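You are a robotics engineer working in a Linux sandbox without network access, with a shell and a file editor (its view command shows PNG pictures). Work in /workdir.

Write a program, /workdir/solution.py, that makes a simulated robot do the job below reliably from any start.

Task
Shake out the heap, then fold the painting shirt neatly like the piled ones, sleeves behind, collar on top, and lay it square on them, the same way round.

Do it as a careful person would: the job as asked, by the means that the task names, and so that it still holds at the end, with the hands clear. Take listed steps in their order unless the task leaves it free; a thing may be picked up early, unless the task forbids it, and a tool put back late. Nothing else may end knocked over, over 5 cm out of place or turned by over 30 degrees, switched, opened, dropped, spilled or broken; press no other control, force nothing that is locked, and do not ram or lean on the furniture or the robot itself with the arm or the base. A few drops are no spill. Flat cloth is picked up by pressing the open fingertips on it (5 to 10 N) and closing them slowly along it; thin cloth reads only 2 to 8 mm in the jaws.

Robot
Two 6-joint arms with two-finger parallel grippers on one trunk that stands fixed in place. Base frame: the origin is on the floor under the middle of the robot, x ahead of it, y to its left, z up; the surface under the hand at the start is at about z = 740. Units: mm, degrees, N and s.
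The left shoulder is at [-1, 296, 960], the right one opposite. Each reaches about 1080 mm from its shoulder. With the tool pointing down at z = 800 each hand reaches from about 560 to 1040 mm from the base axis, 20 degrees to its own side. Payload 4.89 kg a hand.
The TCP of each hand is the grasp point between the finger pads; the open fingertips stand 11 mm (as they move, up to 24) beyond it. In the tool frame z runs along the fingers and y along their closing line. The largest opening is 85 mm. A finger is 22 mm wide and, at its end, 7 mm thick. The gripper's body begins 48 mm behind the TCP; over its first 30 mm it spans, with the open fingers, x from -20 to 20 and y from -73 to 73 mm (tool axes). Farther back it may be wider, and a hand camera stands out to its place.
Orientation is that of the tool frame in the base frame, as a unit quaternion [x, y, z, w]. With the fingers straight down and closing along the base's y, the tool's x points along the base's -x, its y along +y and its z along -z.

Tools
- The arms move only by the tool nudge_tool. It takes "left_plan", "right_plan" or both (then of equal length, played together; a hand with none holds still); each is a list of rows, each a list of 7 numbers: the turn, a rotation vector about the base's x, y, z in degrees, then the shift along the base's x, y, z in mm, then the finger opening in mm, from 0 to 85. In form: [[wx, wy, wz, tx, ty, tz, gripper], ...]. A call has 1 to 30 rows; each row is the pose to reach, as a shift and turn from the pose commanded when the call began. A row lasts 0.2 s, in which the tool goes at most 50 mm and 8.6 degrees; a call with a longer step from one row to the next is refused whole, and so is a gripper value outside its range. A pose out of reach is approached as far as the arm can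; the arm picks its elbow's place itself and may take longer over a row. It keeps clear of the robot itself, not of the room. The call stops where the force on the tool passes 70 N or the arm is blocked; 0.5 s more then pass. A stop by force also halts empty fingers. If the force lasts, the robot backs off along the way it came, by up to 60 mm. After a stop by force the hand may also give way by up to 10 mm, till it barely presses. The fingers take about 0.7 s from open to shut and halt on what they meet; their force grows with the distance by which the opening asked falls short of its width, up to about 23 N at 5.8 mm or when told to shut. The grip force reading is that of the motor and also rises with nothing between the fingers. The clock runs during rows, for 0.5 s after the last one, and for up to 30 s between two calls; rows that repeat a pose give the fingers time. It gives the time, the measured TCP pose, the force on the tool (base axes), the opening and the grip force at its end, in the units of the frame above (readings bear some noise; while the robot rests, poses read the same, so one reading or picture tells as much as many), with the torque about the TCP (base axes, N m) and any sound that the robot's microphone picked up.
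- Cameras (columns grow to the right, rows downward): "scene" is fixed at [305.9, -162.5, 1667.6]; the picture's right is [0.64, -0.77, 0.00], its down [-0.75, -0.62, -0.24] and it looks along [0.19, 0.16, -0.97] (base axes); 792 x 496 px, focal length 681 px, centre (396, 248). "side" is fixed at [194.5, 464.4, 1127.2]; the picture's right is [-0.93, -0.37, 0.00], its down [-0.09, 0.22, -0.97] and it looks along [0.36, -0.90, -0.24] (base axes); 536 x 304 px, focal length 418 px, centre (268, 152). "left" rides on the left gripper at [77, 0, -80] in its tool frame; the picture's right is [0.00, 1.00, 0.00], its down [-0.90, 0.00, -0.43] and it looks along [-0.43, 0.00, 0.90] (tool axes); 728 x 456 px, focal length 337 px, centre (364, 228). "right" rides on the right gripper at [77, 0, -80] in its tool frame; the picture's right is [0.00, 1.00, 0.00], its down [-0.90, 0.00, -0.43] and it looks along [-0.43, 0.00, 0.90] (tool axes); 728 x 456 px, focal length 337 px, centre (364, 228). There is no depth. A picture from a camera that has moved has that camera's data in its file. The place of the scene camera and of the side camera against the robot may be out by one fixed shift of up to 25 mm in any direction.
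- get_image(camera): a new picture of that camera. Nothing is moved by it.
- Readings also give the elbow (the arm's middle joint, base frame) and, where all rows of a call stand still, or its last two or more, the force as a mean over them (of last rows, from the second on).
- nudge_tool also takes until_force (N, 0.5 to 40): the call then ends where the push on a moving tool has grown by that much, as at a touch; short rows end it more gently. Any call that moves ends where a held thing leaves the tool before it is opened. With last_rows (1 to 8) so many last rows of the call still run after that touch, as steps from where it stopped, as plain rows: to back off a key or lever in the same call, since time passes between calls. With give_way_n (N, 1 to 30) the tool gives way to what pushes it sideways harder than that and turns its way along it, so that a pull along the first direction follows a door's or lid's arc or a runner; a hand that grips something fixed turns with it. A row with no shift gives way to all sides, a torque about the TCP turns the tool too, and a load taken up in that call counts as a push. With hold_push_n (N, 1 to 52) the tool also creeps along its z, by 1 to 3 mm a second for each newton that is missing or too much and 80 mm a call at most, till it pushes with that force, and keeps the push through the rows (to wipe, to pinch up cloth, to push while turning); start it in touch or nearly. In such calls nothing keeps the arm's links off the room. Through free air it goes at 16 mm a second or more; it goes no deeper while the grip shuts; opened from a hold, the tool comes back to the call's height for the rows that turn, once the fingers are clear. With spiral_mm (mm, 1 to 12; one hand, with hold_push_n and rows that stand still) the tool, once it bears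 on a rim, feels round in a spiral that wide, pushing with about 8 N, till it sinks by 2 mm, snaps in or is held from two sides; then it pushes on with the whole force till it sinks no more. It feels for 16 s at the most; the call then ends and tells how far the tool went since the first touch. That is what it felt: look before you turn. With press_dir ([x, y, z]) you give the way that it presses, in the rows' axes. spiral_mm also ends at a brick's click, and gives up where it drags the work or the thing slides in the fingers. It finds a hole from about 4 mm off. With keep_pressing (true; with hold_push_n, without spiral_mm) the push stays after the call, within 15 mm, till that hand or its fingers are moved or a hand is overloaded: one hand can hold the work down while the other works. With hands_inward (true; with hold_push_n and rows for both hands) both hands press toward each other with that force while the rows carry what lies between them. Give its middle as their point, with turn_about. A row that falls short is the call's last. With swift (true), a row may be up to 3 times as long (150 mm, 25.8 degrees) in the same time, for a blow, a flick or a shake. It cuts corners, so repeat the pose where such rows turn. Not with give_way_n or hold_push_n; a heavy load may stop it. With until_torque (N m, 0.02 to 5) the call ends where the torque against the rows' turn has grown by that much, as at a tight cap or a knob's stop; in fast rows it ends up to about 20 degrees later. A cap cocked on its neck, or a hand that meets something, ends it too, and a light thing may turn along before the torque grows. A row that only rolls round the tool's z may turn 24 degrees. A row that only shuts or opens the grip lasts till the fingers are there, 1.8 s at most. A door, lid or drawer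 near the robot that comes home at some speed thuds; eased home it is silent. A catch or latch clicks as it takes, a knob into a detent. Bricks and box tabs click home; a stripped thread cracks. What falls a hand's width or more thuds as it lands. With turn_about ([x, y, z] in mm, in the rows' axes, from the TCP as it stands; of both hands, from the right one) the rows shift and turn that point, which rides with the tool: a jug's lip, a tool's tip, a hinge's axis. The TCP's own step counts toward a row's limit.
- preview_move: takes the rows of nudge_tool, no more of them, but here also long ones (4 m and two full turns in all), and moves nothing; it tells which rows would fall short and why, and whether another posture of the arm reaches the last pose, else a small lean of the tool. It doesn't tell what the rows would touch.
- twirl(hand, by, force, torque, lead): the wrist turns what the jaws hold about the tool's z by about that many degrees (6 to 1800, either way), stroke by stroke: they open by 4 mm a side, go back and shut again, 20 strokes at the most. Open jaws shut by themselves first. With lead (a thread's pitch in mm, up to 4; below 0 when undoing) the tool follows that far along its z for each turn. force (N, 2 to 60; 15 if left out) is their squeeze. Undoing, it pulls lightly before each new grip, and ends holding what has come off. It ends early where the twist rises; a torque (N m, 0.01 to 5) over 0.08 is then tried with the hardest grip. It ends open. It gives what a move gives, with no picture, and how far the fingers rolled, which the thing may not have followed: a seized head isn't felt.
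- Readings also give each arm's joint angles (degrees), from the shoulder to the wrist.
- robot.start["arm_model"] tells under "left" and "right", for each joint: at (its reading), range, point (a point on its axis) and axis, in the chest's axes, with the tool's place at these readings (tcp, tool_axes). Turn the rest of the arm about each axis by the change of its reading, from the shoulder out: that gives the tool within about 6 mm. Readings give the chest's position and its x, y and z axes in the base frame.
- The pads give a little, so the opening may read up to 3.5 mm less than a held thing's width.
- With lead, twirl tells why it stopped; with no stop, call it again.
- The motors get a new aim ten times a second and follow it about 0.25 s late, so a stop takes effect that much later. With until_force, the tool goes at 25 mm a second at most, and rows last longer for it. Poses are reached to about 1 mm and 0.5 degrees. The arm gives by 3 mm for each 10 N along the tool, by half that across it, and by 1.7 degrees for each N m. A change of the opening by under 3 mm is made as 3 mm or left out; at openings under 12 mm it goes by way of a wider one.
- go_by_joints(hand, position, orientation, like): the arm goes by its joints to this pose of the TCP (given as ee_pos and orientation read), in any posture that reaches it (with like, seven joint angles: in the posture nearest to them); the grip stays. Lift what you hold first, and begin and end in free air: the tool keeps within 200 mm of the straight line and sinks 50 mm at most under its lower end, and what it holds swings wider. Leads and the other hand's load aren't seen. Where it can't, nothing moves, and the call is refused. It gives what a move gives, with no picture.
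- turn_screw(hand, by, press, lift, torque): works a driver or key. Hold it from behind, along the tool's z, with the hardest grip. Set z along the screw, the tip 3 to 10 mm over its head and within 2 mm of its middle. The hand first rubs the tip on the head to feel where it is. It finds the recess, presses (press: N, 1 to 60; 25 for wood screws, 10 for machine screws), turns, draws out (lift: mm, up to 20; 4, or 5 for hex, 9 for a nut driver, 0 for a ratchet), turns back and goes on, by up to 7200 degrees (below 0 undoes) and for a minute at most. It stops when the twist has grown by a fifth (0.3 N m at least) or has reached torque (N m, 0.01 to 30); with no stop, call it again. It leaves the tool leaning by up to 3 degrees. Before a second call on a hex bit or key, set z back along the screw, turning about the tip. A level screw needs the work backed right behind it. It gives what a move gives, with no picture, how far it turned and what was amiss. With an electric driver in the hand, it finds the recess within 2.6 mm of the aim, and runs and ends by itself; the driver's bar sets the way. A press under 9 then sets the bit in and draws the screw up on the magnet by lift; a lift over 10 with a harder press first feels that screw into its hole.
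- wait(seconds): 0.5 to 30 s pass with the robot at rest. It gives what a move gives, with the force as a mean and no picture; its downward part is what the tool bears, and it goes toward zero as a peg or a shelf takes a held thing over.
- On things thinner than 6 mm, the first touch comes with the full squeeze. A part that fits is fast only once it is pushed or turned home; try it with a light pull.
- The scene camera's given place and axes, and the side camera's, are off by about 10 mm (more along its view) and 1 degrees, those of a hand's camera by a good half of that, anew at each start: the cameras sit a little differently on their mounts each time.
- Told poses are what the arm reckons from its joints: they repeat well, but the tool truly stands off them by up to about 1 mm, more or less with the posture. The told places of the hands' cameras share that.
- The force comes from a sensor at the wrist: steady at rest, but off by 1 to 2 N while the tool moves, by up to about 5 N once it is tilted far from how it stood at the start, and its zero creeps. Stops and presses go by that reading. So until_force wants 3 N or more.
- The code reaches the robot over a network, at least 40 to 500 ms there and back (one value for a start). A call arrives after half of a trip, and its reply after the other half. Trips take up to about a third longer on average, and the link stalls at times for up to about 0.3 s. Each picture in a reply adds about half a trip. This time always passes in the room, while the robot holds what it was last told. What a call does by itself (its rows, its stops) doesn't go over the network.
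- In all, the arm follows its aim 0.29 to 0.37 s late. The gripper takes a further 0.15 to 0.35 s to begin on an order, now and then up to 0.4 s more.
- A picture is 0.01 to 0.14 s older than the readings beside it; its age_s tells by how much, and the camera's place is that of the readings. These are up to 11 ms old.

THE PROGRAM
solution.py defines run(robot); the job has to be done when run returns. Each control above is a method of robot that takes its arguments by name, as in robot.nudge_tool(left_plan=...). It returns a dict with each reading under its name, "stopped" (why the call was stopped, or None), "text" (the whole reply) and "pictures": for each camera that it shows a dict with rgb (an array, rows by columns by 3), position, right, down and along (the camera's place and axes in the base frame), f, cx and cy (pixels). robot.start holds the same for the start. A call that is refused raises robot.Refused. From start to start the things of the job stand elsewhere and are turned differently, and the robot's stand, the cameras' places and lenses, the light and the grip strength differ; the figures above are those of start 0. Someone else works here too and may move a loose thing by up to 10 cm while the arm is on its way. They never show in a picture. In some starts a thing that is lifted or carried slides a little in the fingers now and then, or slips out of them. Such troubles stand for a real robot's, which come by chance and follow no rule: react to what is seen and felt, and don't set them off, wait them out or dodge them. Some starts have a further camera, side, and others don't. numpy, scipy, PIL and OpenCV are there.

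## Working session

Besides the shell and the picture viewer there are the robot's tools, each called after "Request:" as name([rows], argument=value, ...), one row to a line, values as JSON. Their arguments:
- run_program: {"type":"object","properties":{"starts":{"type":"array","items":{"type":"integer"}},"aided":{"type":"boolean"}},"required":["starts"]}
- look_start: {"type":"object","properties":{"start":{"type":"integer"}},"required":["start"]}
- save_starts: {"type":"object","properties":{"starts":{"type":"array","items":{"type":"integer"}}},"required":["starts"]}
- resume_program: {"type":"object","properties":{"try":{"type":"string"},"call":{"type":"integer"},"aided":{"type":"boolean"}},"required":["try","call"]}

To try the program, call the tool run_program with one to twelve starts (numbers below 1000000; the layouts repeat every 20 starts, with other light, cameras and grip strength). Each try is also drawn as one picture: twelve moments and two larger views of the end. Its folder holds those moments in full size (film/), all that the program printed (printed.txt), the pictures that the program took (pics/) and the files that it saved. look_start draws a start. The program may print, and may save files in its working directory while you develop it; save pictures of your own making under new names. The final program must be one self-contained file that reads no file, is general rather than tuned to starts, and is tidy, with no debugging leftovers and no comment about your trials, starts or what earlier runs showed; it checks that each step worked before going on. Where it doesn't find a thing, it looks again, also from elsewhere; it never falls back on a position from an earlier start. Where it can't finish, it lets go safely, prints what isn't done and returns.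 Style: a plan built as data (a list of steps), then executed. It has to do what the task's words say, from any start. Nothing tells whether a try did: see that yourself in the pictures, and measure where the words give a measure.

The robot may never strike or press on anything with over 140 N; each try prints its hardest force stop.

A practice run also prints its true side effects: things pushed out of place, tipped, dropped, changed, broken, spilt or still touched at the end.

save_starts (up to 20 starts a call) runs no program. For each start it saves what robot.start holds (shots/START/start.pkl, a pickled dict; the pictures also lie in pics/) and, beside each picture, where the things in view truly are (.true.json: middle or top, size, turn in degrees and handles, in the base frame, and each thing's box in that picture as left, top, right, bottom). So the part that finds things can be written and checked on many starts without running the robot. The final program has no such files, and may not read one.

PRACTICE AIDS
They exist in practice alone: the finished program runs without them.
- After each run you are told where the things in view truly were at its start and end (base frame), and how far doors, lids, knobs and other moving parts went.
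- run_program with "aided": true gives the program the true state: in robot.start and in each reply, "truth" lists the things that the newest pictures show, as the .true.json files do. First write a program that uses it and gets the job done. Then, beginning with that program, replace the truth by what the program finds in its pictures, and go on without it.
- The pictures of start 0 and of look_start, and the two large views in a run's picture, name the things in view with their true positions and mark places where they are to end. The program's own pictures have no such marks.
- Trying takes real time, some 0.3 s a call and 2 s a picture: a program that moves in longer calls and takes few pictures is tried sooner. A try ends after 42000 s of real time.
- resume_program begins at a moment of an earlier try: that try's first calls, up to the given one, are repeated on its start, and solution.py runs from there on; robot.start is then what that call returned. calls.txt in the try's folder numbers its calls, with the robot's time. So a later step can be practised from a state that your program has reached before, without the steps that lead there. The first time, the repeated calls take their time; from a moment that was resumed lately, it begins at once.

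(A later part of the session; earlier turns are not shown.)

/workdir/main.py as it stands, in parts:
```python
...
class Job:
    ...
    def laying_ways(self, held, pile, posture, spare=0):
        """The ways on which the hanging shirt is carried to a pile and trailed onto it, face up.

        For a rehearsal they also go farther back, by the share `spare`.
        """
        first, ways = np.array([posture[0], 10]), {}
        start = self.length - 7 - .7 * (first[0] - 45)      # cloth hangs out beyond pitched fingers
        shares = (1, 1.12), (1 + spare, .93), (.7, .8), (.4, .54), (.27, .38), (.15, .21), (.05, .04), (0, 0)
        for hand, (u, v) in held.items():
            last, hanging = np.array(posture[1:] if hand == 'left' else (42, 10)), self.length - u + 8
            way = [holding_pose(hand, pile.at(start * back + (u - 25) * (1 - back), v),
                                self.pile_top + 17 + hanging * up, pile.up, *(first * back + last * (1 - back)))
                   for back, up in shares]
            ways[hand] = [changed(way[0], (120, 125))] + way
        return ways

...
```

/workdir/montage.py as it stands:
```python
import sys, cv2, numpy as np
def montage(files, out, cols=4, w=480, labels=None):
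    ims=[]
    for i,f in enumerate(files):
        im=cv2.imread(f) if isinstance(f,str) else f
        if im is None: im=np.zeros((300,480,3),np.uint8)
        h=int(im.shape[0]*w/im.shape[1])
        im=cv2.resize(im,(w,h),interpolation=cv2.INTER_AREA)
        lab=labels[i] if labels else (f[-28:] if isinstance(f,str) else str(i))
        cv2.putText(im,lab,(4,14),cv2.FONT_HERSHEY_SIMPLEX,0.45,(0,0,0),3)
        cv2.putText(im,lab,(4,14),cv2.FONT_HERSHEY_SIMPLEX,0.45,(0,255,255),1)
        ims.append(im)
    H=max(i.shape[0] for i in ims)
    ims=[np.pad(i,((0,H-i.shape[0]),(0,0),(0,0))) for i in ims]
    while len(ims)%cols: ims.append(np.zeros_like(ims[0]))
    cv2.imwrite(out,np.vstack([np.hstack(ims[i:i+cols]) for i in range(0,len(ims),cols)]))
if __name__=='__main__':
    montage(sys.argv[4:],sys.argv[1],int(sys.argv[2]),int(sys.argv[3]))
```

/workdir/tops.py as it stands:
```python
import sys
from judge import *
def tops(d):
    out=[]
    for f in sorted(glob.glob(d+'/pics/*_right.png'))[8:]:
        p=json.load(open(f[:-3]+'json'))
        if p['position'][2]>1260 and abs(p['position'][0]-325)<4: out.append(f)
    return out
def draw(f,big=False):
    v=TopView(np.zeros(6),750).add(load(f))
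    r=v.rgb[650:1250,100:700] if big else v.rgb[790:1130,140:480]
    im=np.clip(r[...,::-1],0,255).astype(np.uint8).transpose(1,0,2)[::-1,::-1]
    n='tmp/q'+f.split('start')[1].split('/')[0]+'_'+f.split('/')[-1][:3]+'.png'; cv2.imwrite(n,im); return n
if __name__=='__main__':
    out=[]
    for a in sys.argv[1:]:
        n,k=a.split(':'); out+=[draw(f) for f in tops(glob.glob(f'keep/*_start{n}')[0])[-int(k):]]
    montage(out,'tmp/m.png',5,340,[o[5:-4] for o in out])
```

View /workdir/tmp/m.png

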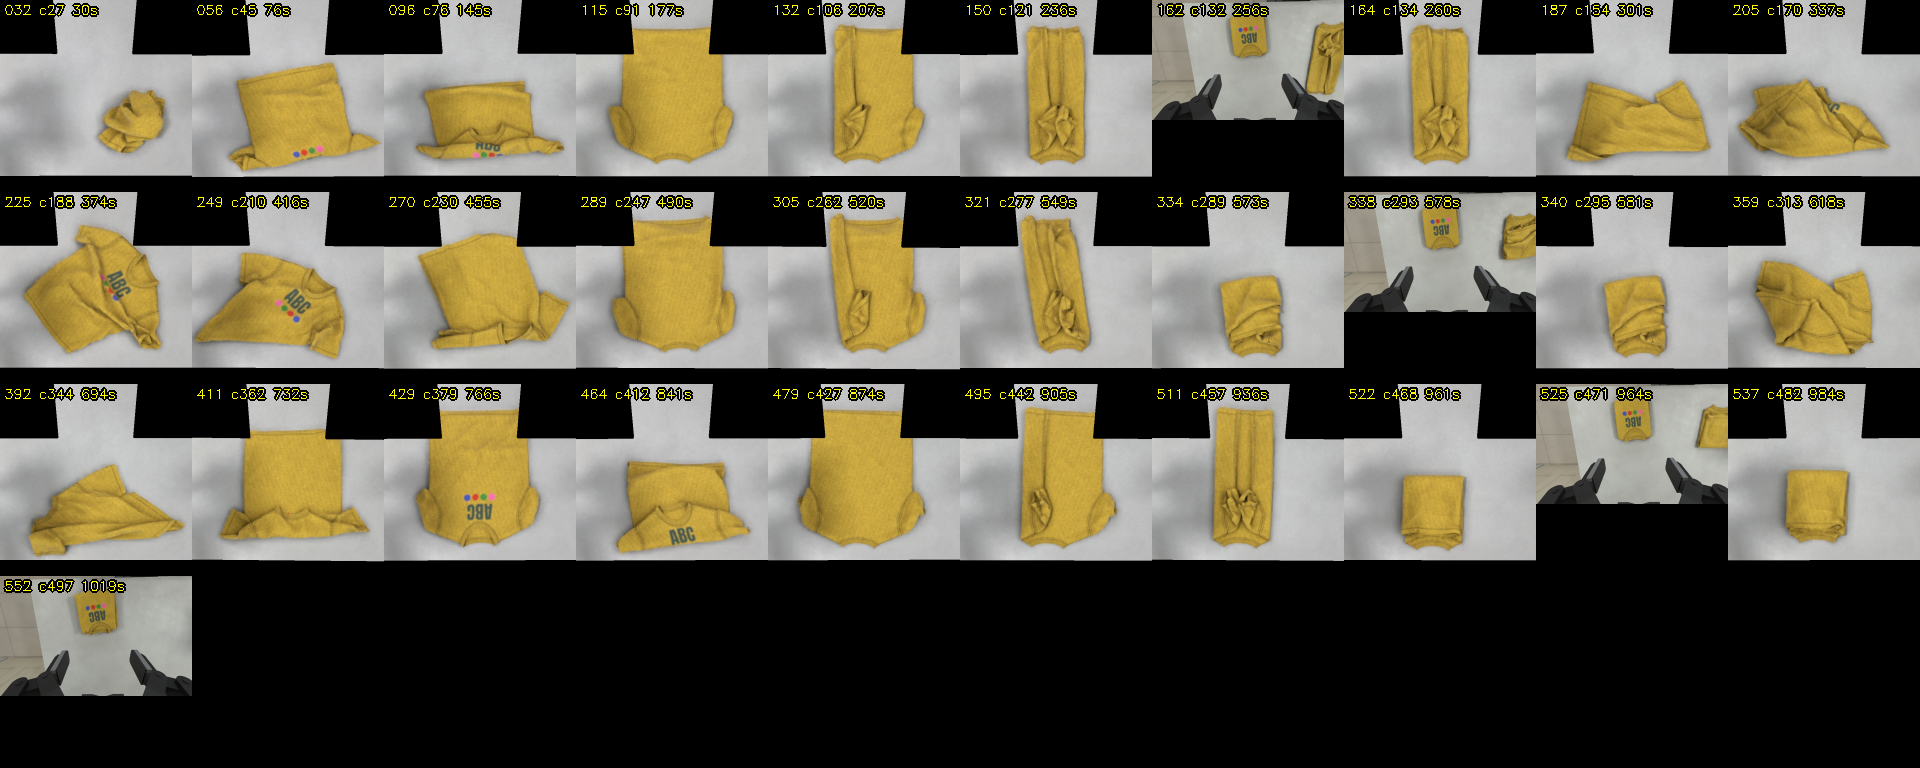

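```bash
cd /workdir && cat seq.py; ls runs/039_start7044; wc -l runs/039_start7044/calls.txt; head -20 runs/039_start7044/calls.txt | cut -c1-200
```

```text
import sys
from tops import *
d=glob.glob(f'keep/*_start{sys.argv[1]}')[0]
fs=sorted(glob.glob(d+'/pics/*_right.png'),key=lambda f:int(os.path.basename(f).split('_')[0]))[1:]
calls=[l.split() for l in open(d+'/calls.txt') if l[0].isdigit()]
times=dict(zip(fs,[(c[0],float(c[1])) for c in calls if c[3]=='get_image']))
out=[];lab=[]
for f in fs[8:]:
    p=json.load(open(f[:-3]+'json'))
    if p['position'][2]>1260 and abs(p['position'][0]-325)<4: out.append(draw(f,True))
    elif p['position'][2]<1260: out.append(f)
    else: continue
    lab.append(f"{os.path.basename(f)[:3]} c{times[f][0]} {times[f][1]:.0f}s")
montage(out,"tmp/m.png",10,192,lab)
calls.txt
film
film.png
pics
printed.txt
solution.py
498 runs/039_start7044/calls.txt
1 2.0 s nudge_tool
2 3.6 s nudge_tool
3 3.9 s get_image
4 4.8 s preview_move
5 6.5 s nudge_tool
6 7.1 s get_image
7 7.7 s preview_move
8 9.7 s nudge_tool
9 10.1 s get_image
10 10.7 s preview_move
11 12.5 s nudge_tool
12 12.8 s get_image
13 13.6 s preview_move
14 15.6 s nudge_tool
15 16.0 s get_image
16 16.7 s preview_move
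17 18.7 s nudge_tool
18 19.1 s get_image
19 19.8 s preview_move
20 21.5 s nudge_tool
```

```bash
cd /workdir && for n in 7065 7021 7175 7132; do python3 seq.py $n; cp tmp/m.png tmp/s_$n.png; done; python3 - <<'E'
from PIL import Image
ims=[Image.open(f'/workdir/tmp/s_{n}.png') for n in (7065,7021,7175,7132)]
W=max(i.width for i in ims);H=sum(i.height+6 for i in ims)
o=Image.new('RGB',(W,H),(255,0,0));y=0
for i in ims:
    o.paste(i,(0,y));y+=i.height+6
o.save('/workdir/tmp/s_all.png');print(o.size)
E
for d in runs/039_*; do echo $d $(tail -1 $d/calls.txt); done
```

```text
(1920, 1368)
runs/039_start7000 182 301.3 s nudge_tool
runs/039_start7021 221 362.3 s nudge_tool
runs/039_start7044 498 1021.4 s nudge_tool
runs/039_start7065 265 442.1 s nudge_tool
runs/039_start7089 151 309.3 s nudge_tool
runs/039_start7110 145 243.1 s nudge_tool
runs/039_start7132 149 261.0 s nudge_tool
runs/039_start7153 121 202.0 s nudge_tool
runs/039_start7175 190 361.3 s nudge_tool
runs/039_start7196 185 325.1 s nudge_tool
runs/039_start7217 152 279.3 s nudge_tool
runs/039_start7239 182 300.4 s nudge_tool
```

View /workdir/tmp/s_all.png

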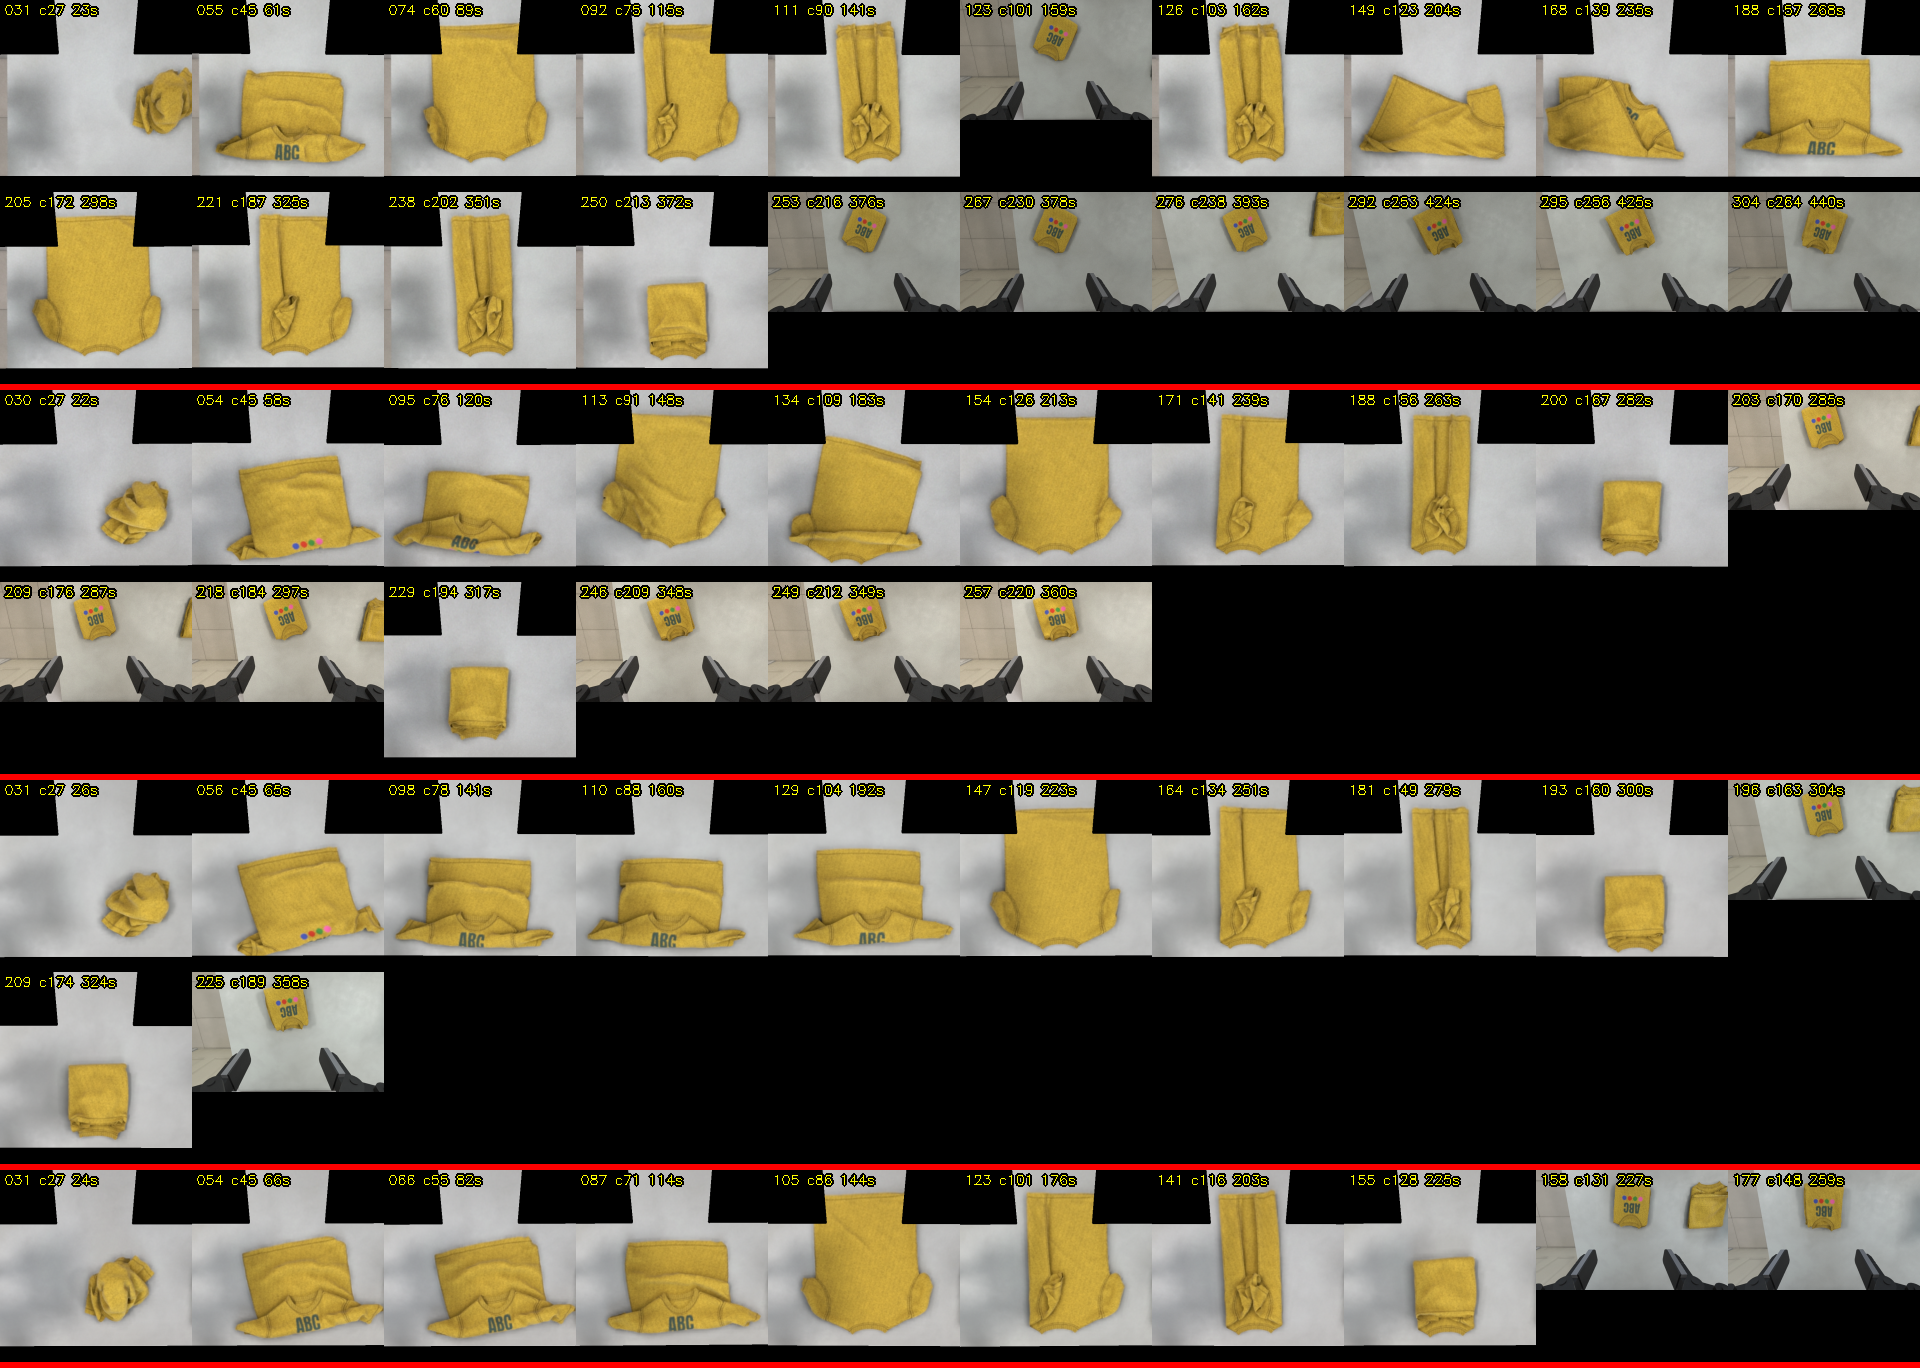

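```bash
cd /workdir && cp solution.py solution_039.py && cp main.py main_v13.py && sed -i 's/start = self.length - 7 - .7/start = self.length - 4 - .7/; s/(u - 25) \* (1 - back)/(u - 22) * (1 - back)/' main.py && grep -v '#DEV' main.py > tmp/final.py && cp tmp/final.py solution.py && diff solution_039.py solution.py; python3 -c "import ast;ast.parse(open('solution.py').read())" && df -h . | tail -1
```

```text
890c890
<         start = self.length - 7 - .7 * (first[0] - 45)      # cloth hangs out beyond pitched fingers
---
>         start = self.length - 4 - .7 * (first[0] - 45)      # cloth hangs out beyond pitched fingers
894c894
<             way = [holding_pose(hand, pile.at(start * back + (u - 25) * (1 - back), v),
---
>             way = [holding_pose(hand, pile.at(start * back + (u - 22) * (1 - back), v),
/dev/vda        252G  6.2G   76G   8% /
```

Request:
run_program(starts=[8002,8023,8046,8067,8088,8111,8134,8158,8164,8185,8201,8235], aided=false)

```text
start 8002: the program ran to its end; ended at 326 s after 179 calls; force stops 0; side effects: none; picture: runs/040_start8002/film.png
truly, at the start (base frame, mm): yellow painting shirt middle [417.0, -129.0, 772.0], its own corners (two of the hem, then the upper outer ends) [[496.0, -125.0, 741.0], [424.0, -133.0, 741.0], [368.0, -31.0, 741.0], [472.0, -206.0, 741.0]], the middle of its top edge [333.0, -107.0, 745.0], 20% lying open; folded painting shirt middle [403.0, -513.0, 771.0], turned -56.0 degrees; folded painting shirt middle [408.0, -508.0, 750.0], turned -59.0 degrees
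truly, at the end (base frame, mm): yellow painting shirt middle [391.0, -519.0, 795.0], its own corners (two of the hem, then the upper outer ends) [[450.0, -430.0, 790.0], [485.0, -508.0, 795.0], [429.0, -561.0, 795.0], [362.0, -476.0, 790.0]], the middle of its top edge [482.0, -457.0, 785.0], 28% lying open; folded painting shirt middle [407.0, -511.0, 771.0], turned -57.0 degrees; folded painting shirt middle [411.0, -506.0, 750.0], turned -59.0 degrees

start 8023: the program ran to its end; ended at 277 s after 178 calls; force stops 0; side effects: none; picture: runs/040_start8023/film.png
truly, at the start (base frame, mm): yellow painting shirt middle [417.0, -129.0, 772.0], its own corners (two of the hem, then the upper outer ends) [[496.0, -124.0, 741.0], [424.0, -133.0, 741.0], [368.0, -31.0, 741.0], [472.0, -206.0, 741.0]], the middle of its top edge [333.0, -107.0, 745.0], 20% lying open; folded painting shirt middle [382.0, -560.0, 771.0], turned -75.0 degrees; folded painting shirt middle [392.0, -548.0, 750.0], turned -78.0 degrees
truly, at the end (base frame, mm): yellow painting shirt middle [362.0, -565.0, 794.0], its own corners (two of the hem, then the upper outer ends) [[452.0, -501.0, 789.0], [461.0, -585.0, 797.0], [385.0, -613.0, 790.0], [337.0, -538.0, 791.0]], the middle of its top edge [467.0, -539.0, 784.0], 27% lying open; folded painting shirt middle [383.0, -564.0, 771.0], turned -76.0 degrees; folded painting shirt middle [393.0, -554.0, 750.0], turned -78.0 degrees

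start 8046: the program ran to its end; ended at 276 s after 176 calls; force stops 0; side effects: none; picture: runs/040_start8046/film.png
truly, at the start (base frame, mm): yellow painting shirt middle [417.0, -129.0, 772.0], its own corners (two of the hem, then the upper outer ends) [[496.0, -124.0, 741.0], [424.0, -133.0, 741.0], [368.0, -31.0, 741.0], [472.0, -206.0, 741.0]], the middle of its top edge [333.0, -107.0, 745.0], 20% lying open; folded painting shirt middle [372.0, -481.0, 771.0], turned -102.0 degrees; folded painting shirt middle [382.0, -483.0, 750.0], turned -104.0 degrees
truly, at the end (base frame, mm): yellow painting shirt middle [365.0, -485.0, 795.0], its own corners (two of the hem, then the upper outer ends) [[472.0, -463.0, 787.0], [429.0, -533.0, 794.0], [374.0, -540.0, 790.0], [380.0, -448.0, 791.0]], the middle of its top edge [471.0, -496.0, 783.0], 26% lying open; folded painting shirt middle [377.0, -481.0, 771.0], turned -97.0 degrees; folded painting shirt middle [386.0, -486.0, 750.0], turned -99.0 degrees

start 8067: the program ran to its end; ended at 258 s after 148 calls; force stops 0; side effects: none; picture: runs/040_start8067/film.png
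truly, at the start (base frame, mm): yellow painting shirt middle [423.0, -111.0, 772.0], its own corners (two of the hem, then the upper outer ends) [[344.0, -115.0, 741.0], [416.0, -107.0, 741.0], [472.0, -209.0, 741.0], [368.0, -34.0, 741.0]], the middle of its top edge [507.0, -133.0, 745.0], 20% lying open; folded painting shirt middle [356.0, -473.0, 771.0], turned -92.0 degrees; folded painting shirt middle [366.0, -472.0, 750.0], turned -95.0 degrees
truly, at the end (base frame, mm): yellow painting shirt middle [349.0, -469.0, 795.0], its own corners (two of the hem, then the upper outer ends) [[444.0, -442.0, 790.0], [443.0, -508.0, 791.0], [355.0, -518.0, 792.0], [345.0, -428.0, 790.0]], the middle of its top edge [463.0, -479.0, 783.0], 26% lying open; folded painting shirt middle [360.0, -473.0, 771.0], turned -92.0 degrees; folded painting shirt middle [370.0, -472.0, 750.0], turned -95.0 degrees

start 8088: the program ran to its end; ended at 526 s after 301 calls; force stops 0; side effects: none; picture: runs/040_start8088/film.png
truly, at the start (base frame, mm): yellow painting shirt middle [417.0, -129.0, 772.0], its own corners (two of the hem, then the upper outer ends) [[496.0, -124.0, 741.0], [424.0, -133.0, 741.0], [368.0, -31.0, 741.0], [472.0, -206.0, 741.0]], the middle of its top edge [333.0, -107.0, 745.0], 20% lying open; folded painting shirt middle [394.0, -504.0, 771.0], turned -80.0 degrees; folded painting shirt middle [405.0, -492.0, 750.0], turned -83.0 degrees
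truly, at the end (base frame, mm): yellow painting shirt middle [373.0, -508.0, 795.0], its own corners (two of the hem, then the upper outer ends) [[449.0, -438.0, 789.0], [471.0, -526.0, 789.0], [392.0, -551.0, 790.0], [365.0, -464.0, 791.0]], the middle of its top edge [482.0, -488.0, 783.0], 28% lying open; folded painting shirt middle [398.0, -503.0, 771.0], turned -80.0 degrees; folded painting shirt middle [409.0, -491.0, 750.0], turned -82.0 degrees

start 8111: the program ran to its end; ended at 897 s after 438 calls; force stops 0; side effects: none; picture: runs/040_start8111/film.png
truly, at the start (base frame, mm): yellow painting shirt middle [423.0, -111.0, 772.0], its own corners (two of the hem, then the upper outer ends) [[344.0, -115.0, 741.0], [416.0, -107.0, 741.0], [472.0, -209.0, 741.0], [368.0, -34.0, 741.0]], the middle of its top edge [507.0, -133.0, 745.0], 20% lying open; folded painting shirt middle [405.0, -538.0, 771.0], turned -121.0 degrees; folded painting shirt middle [413.0, -536.0, 750.0], turned -123.0 degrees
truly, at the end (base frame, mm): yellow painting shirt middle [405.0, -535.0, 795.0], its own corners (two of the hem, then the upper outer ends) [[510.0, -548.0, 791.0], [486.0, -597.0, 792.0], [394.0, -572.0, 791.0], [403.0, -501.0, 799.0]], the middle of its top edge [505.0, -577.0, 786.0], 27% lying open; folded painting shirt middle [419.0, -542.0, 771.0], turned -116.0 degrees; folded painting shirt middle [426.0, -540.0, 750.0], turned -117.0 degrees

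start 8134: the program ran to its end; ended at 269 s after 152 calls; force stops 0; side effects: none; picture: runs/040_start8134/film.png
truly, at the start (base frame, mm): yellow painting shirt middle [417.0, -29.0, 772.0], its own corners (two of the hem, then the upper outer ends) [[496.0, -25.0, 741.0], [424.0, -33.0, 741.0], [368.0, 69.0, 741.0], [472.0, -106.0, 741.0]], the middle of its top edge [333.0, -7.0, 745.0], 20% lying open; folded painting shirt middle [369.0, -368.0, 771.0], turned -78.0 degrees; folded painting shirt middle [379.0, -356.0, 750.0], turned -81.0 degrees
truly, at the end (base frame, mm): yellow painting shirt middle [351.0, -377.0, 795.0], its own corners (two of the hem, then the upper outer ends) [[435.0, -311.0, 788.0], [453.0, -385.0, 795.0], [370.0, -426.0, 790.0], [340.0, -331.0, 790.0]], the middle of its top edge [452.0, -346.0, 784.0], 27% lying open; folded painting shirt middle [372.0, -368.0, 771.0], turned -78.0 degrees; folded painting shirt middle [382.0, -355.0, 750.0], turned -81.0 degrees

start 8158: the program ran to its end; ended at 282 s after 180 calls; force stops 0; side effects: none; picture: runs/040_start8158/film.png
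truly, at the start (base frame, mm): yellow painting shirt middle [417.0, -229.0, 772.0], its own corners (two of the hem, then the upper outer ends) [[496.0, -224.0, 741.0], [424.0, -233.0, 741.0], [368.0, -131.0, 741.0], [472.0, -306.0, 741.0]], the middle of its top edge [333.0, -207.0, 745.0], 20% lying open; folded painting shirt middle [400.0, -629.0, 771.0], turned -80.0 degrees; folded painting shirt middle [411.0, -617.0, 750.0], turned -82.0 degrees
truly, at the end (base frame, mm): yellow painting shirt middle [388.0, -630.0, 796.0], its own corners (two of the hem, then the upper outer ends) [[483.0, -572.0, 792.0], [493.0, -646.0, 798.0], [403.0, -662.0, 793.0], [372.0, -586.0, 796.0]], the middle of its top edge [487.0, -618.0, 790.0], 26% lying open; folded painting shirt middle [403.0, -626.0, 771.0], turned -81.0 degrees; folded painting shirt middle [414.0, -617.0, 750.0], turned -82.0 degrees

start 8164: the program ran to its end; ended at 212 s after 135 calls; force stops 0; side effects: none; picture: runs/040_start8164/film.png
truly, at the start (base frame, mm): yellow painting shirt middle [417.0, -129.0, 772.0], its own corners (two of the hem, then the upper outer ends) [[496.0, -124.0, 741.0], [424.0, -133.0, 741.0], [368.0, -31.0, 741.0], [472.0, -206.0, 741.0]], the middle of its top edge [333.0, -107.0, 745.0], 20% lying open; folded painting shirt middle [355.0, -460.0, 771.0], turned -85.0 degrees; folded painting shirt middle [367.0, -452.0, 750.0], turned -87.0 degrees
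truly, at the end (base frame, mm): yellow painting shirt middle [497.0, 0.0, 748.0], its own corners (two of the hem, then the upper outer ends) [[718.0, 42.0, 754.0], [710.0, -28.0, 755.0], [424.0, -45.0, 758.0], [426.0, 36.0, 752.0]], the middle of its top edge [302.0, -12.0, 744.0], 52% lying open; folded painting shirt middle [355.0, -460.0, 771.0], turned -85.0 degrees; folded painting shirt middle [367.0, -452.0, 750.0], turned -87.0 degrees
Not done: shake the shirt out and spread it face down (the left hand fell short)

start 8185: the program ran to its end; ended at 686 s after 333 calls; force stops 0; side effects: none; picture: runs/040_start8185/film.png
truly, at the start (base frame, mm): yellow painting shirt middle [473.0, -211.0, 772.0], its own corners (two of the hem, then the upper outer ends) [[394.0, -215.0, 741.0], [466.0, -207.0, 741.0], [523.0, -309.0, 741.0], [418.0, -134.0, 741.0]], the middle of its top edge [557.0, -233.0, 745.0], 20% lying open; folded painting shirt middle [466.0, -688.0, 771.0], turned -114.0 degrees; folded painting shirt middle [475.0, -684.0, 750.0], turned -117.0 degrees
truly, at the end (base frame, mm): yellow painting shirt middle [471.0, -681.0, 795.0], its own corners (two of the hem, then the upper outer ends) [[572.0, -690.0, 791.0], [552.0, -735.0, 790.0], [451.0, -715.0, 791.0], [512.0, -646.0, 790.0]], the middle of its top edge [576.0, -719.0, 783.0], 26% lying open; folded painting shirt middle [483.0, -688.0, 771.0], turned -110.0 degrees; folded painting shirt middle [490.0, -688.0, 750.0], turned -111.0 degrees

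start 8201: the program ran to its end; ended at 292 s after 176 calls; force stops 0; side effects: none; picture: runs/040_start8201/film.png
truly, at the start (base frame, mm): yellow painting shirt middle [417.0, -129.0, 772.0], its own corners (two of the hem, then the upper outer ends) [[496.0, -124.0, 741.0], [424.0, -133.0, 741.0], [368.0, -31.0, 741.0], [472.0, -206.0, 741.0]], the middle of its top edge [333.0, -107.0, 745.0], 20% lying open; folded painting shirt middle [409.0, -575.0, 771.0], turned -74.0 degrees; folded painting shirt middle [419.0, -563.0, 750.0], turned -77.0 degrees
truly, at the end (base frame, mm): yellow painting shirt middle [404.0, -576.0, 794.0], its own corners (two of the hem, then the upper outer ends) [[489.0, -520.0, 791.0], [510.0, -586.0, 796.0], [420.0, -617.0, 791.0], [379.0, -541.0, 797.0]], the middle of its top edge [509.0, -560.0, 787.0], 27% lying open; folded painting shirt middle [409.0, -574.0, 771.0], turned -75.0 degrees; folded painting shirt middle [419.0, -565.0, 750.0], turned -77.0 degrees

start 8235: the program ran to its end; ended at 260 s after 152 calls; force stops 0; side effects: none; picture: runs/040_start8235/film.png
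truly, at the start (base frame, mm): yellow painting shirt middle [417.0, -129.0, 772.0], its own corners (two of the hem, then the upper outer ends) [[496.0, -125.0, 741.0], [424.0, -133.0, 741.0], [368.0, -31.0, 741.0], [472.0, -206.0, 741.0]], the middle of its top edge [333.0, -107.0, 745.0], 20% lying open; folded painting shirt middle [408.0, -458.0, 771.0], turned -80.0 degrees; folded painting shirt middle [419.0, -446.0, 750.0], turned -82.0 degrees
truly, at the end (base frame, mm): yellow painting shirt middle [410.0, -458.0, 796.0], its own corners (two of the hem, then the upper outer ends) [[471.0, -376.0, 791.0], [494.0, -484.0, 792.0], [416.0, -509.0, 794.0], [402.0, -437.0, 795.0]], the middle of its top edge [516.0, -442.0, 785.0], 26% lying open; folded painting shirt middle [408.0, -458.0, 771.0], turned -80.0 degrees; folded painting shirt middle [419.0, -446.0, 750.0], turned -82.0 degrees
```

```bash
cd /workdir && for d in runs/040_*; do n=${d##*/}; mkdir -p keep/$n/pics; cp $d/pics/*_right.* keep/$n/pics/; cp $d/calls.txt keep/$n/; done; python3 judge.py 040; cp tmp/m.png tmp/j040.png; sed -n 85,140p runs/040_start8164/calls.txt; ls runs/040_start8164/pics | tail -30; ls runs/040_start8164/film
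```

```text
040_start8002 dots -6 +1 turn +2.5 u 4..224 v -92..96 size 219x188 collar 0.66 printed: ''
040_start8023 dots +1 +3 turn +0.5 u 5..226 v -86..96 size 221x183 collar 0.74 printed: ''
040_start8046 dots -11 -5 turn -1.6 u -6..215 v -96..86 size 220x181 collar 0.82 printed: ''
040_start8067 dots -11 +0 turn -2.7 u -7..219 v -85..96 size 226x182 collar 0.67 printed: ''
040_start8088 dots +2 -4 turn +2.4 u 2..232 v -95..99 size 229x194 collar 0.62 printed: ''
040_start8111 dots -1 -1 turn +3.1 u 1..223 v -89..94 size 223x183 collar 0.60 printed: ''
040_start8134 dots +3 -8 turn +2.3 u 4..231 v -98..91 size 227x189 collar 0.73 printed: ''
040_start8158 dots +0 -7 turn -1.4 u 5..218 v -92..91 size 213x183 collar 0.59 printed: ''
runs/040_start8164 no stack
040_start8185 dots -9 +1 turn -1.3 u -2..220 v -85..90 size 222x176 collar 0.80 printed: ''
040_start8201 dots -15 -6 turn -2.8 u -5..211 v -92..95 size 216x187 collar 0.75 printed: ''
040_start8235 dots -16 -0 turn -2.7 u -8..215 v -92..97 size 223x190 collar 0.77 printed: ''
85 127.6 s preview_move
86 130.7 s nudge_tool
87 131.8 s nudge_tool
88 134.5 s nudge_tool
89 138.0 s nudge_tool
90 138.1 s preview_move
91 142.0 s nudge_tool
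92 144.1 s nudge_tool
93 145.8 s nudge_tool
94 147.9 s nudge_tool
95 149.6 s nudge_tool
96 149.7 s get_image
97 151.3 s nudge_tool
98 151.4 s get_image
99 153.4 s nudge_tool
100 153.4 s preview_move
101 156.5 s nudge_tool
102 157.6 s nudge_tool
103 160.3 s nudge_tool
104 162.8 s nudge_tool
105 162.8 s preview_move
106 166.7 s nudge_tool
107 168.8 s nudge_tool
108 170.9 s nudge_tool
109 172.8 s nudge_tool
110 174.5 s nudge_tool
111 174.6 s get_image
112 176.7 s nudge_tool
113 176.7 s preview_move
114 179.2 s nudge_tool
115 180.1 s nudge_tool
116 181.7 s nudge_tool
117 183.2 s nudge_tool
118 184.7 s nudge_tool
119 186.2 s nudge_tool
120 187.7 s nudge_tool
121 189.2 s nudge_tool
122 190.7 s nudge_tool
123 192.5 s nudge_tool
124 193.9 s nudge_tool
125 195.5 s nudge_tool
126 197.3 s nudge_tool
127 198.8 s nudge_tool
128 200.3 s nudge_tool
129 201.8 s nudge_tool
130 203.3 s nudge_tool
131 204.8 s nudge_tool
132 206.3 s nudge_tool
133 207.8 s nudge_tool
134 209.3 s nudge_tool
135 212.2 s nudge_tool
017_right.json
017_right.png
020_right.json
020_right.png
023_right.json
023_right.png
027_right.json
027_right.png
030_right.json
030_right.png
033_right.json
033_right.png
055_right.json
055_right.png
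057_right.json
057_right.png
060_right.json
060_right.png
080_right.json
080_right.png
099_right.json
099_right.png
101_right.json
101_right.png
118_right.json
118_right.png
120_right.json
120_right.png
135_right.json
135_right.png
00_0s.png
01_17s.png
02_28s.png
03_53s.png
04_73s.png
05_88s.png
06_105s.png
07_120s.png
08_142s.png
09_167s.png
10_186s.png
11_212s.png
```

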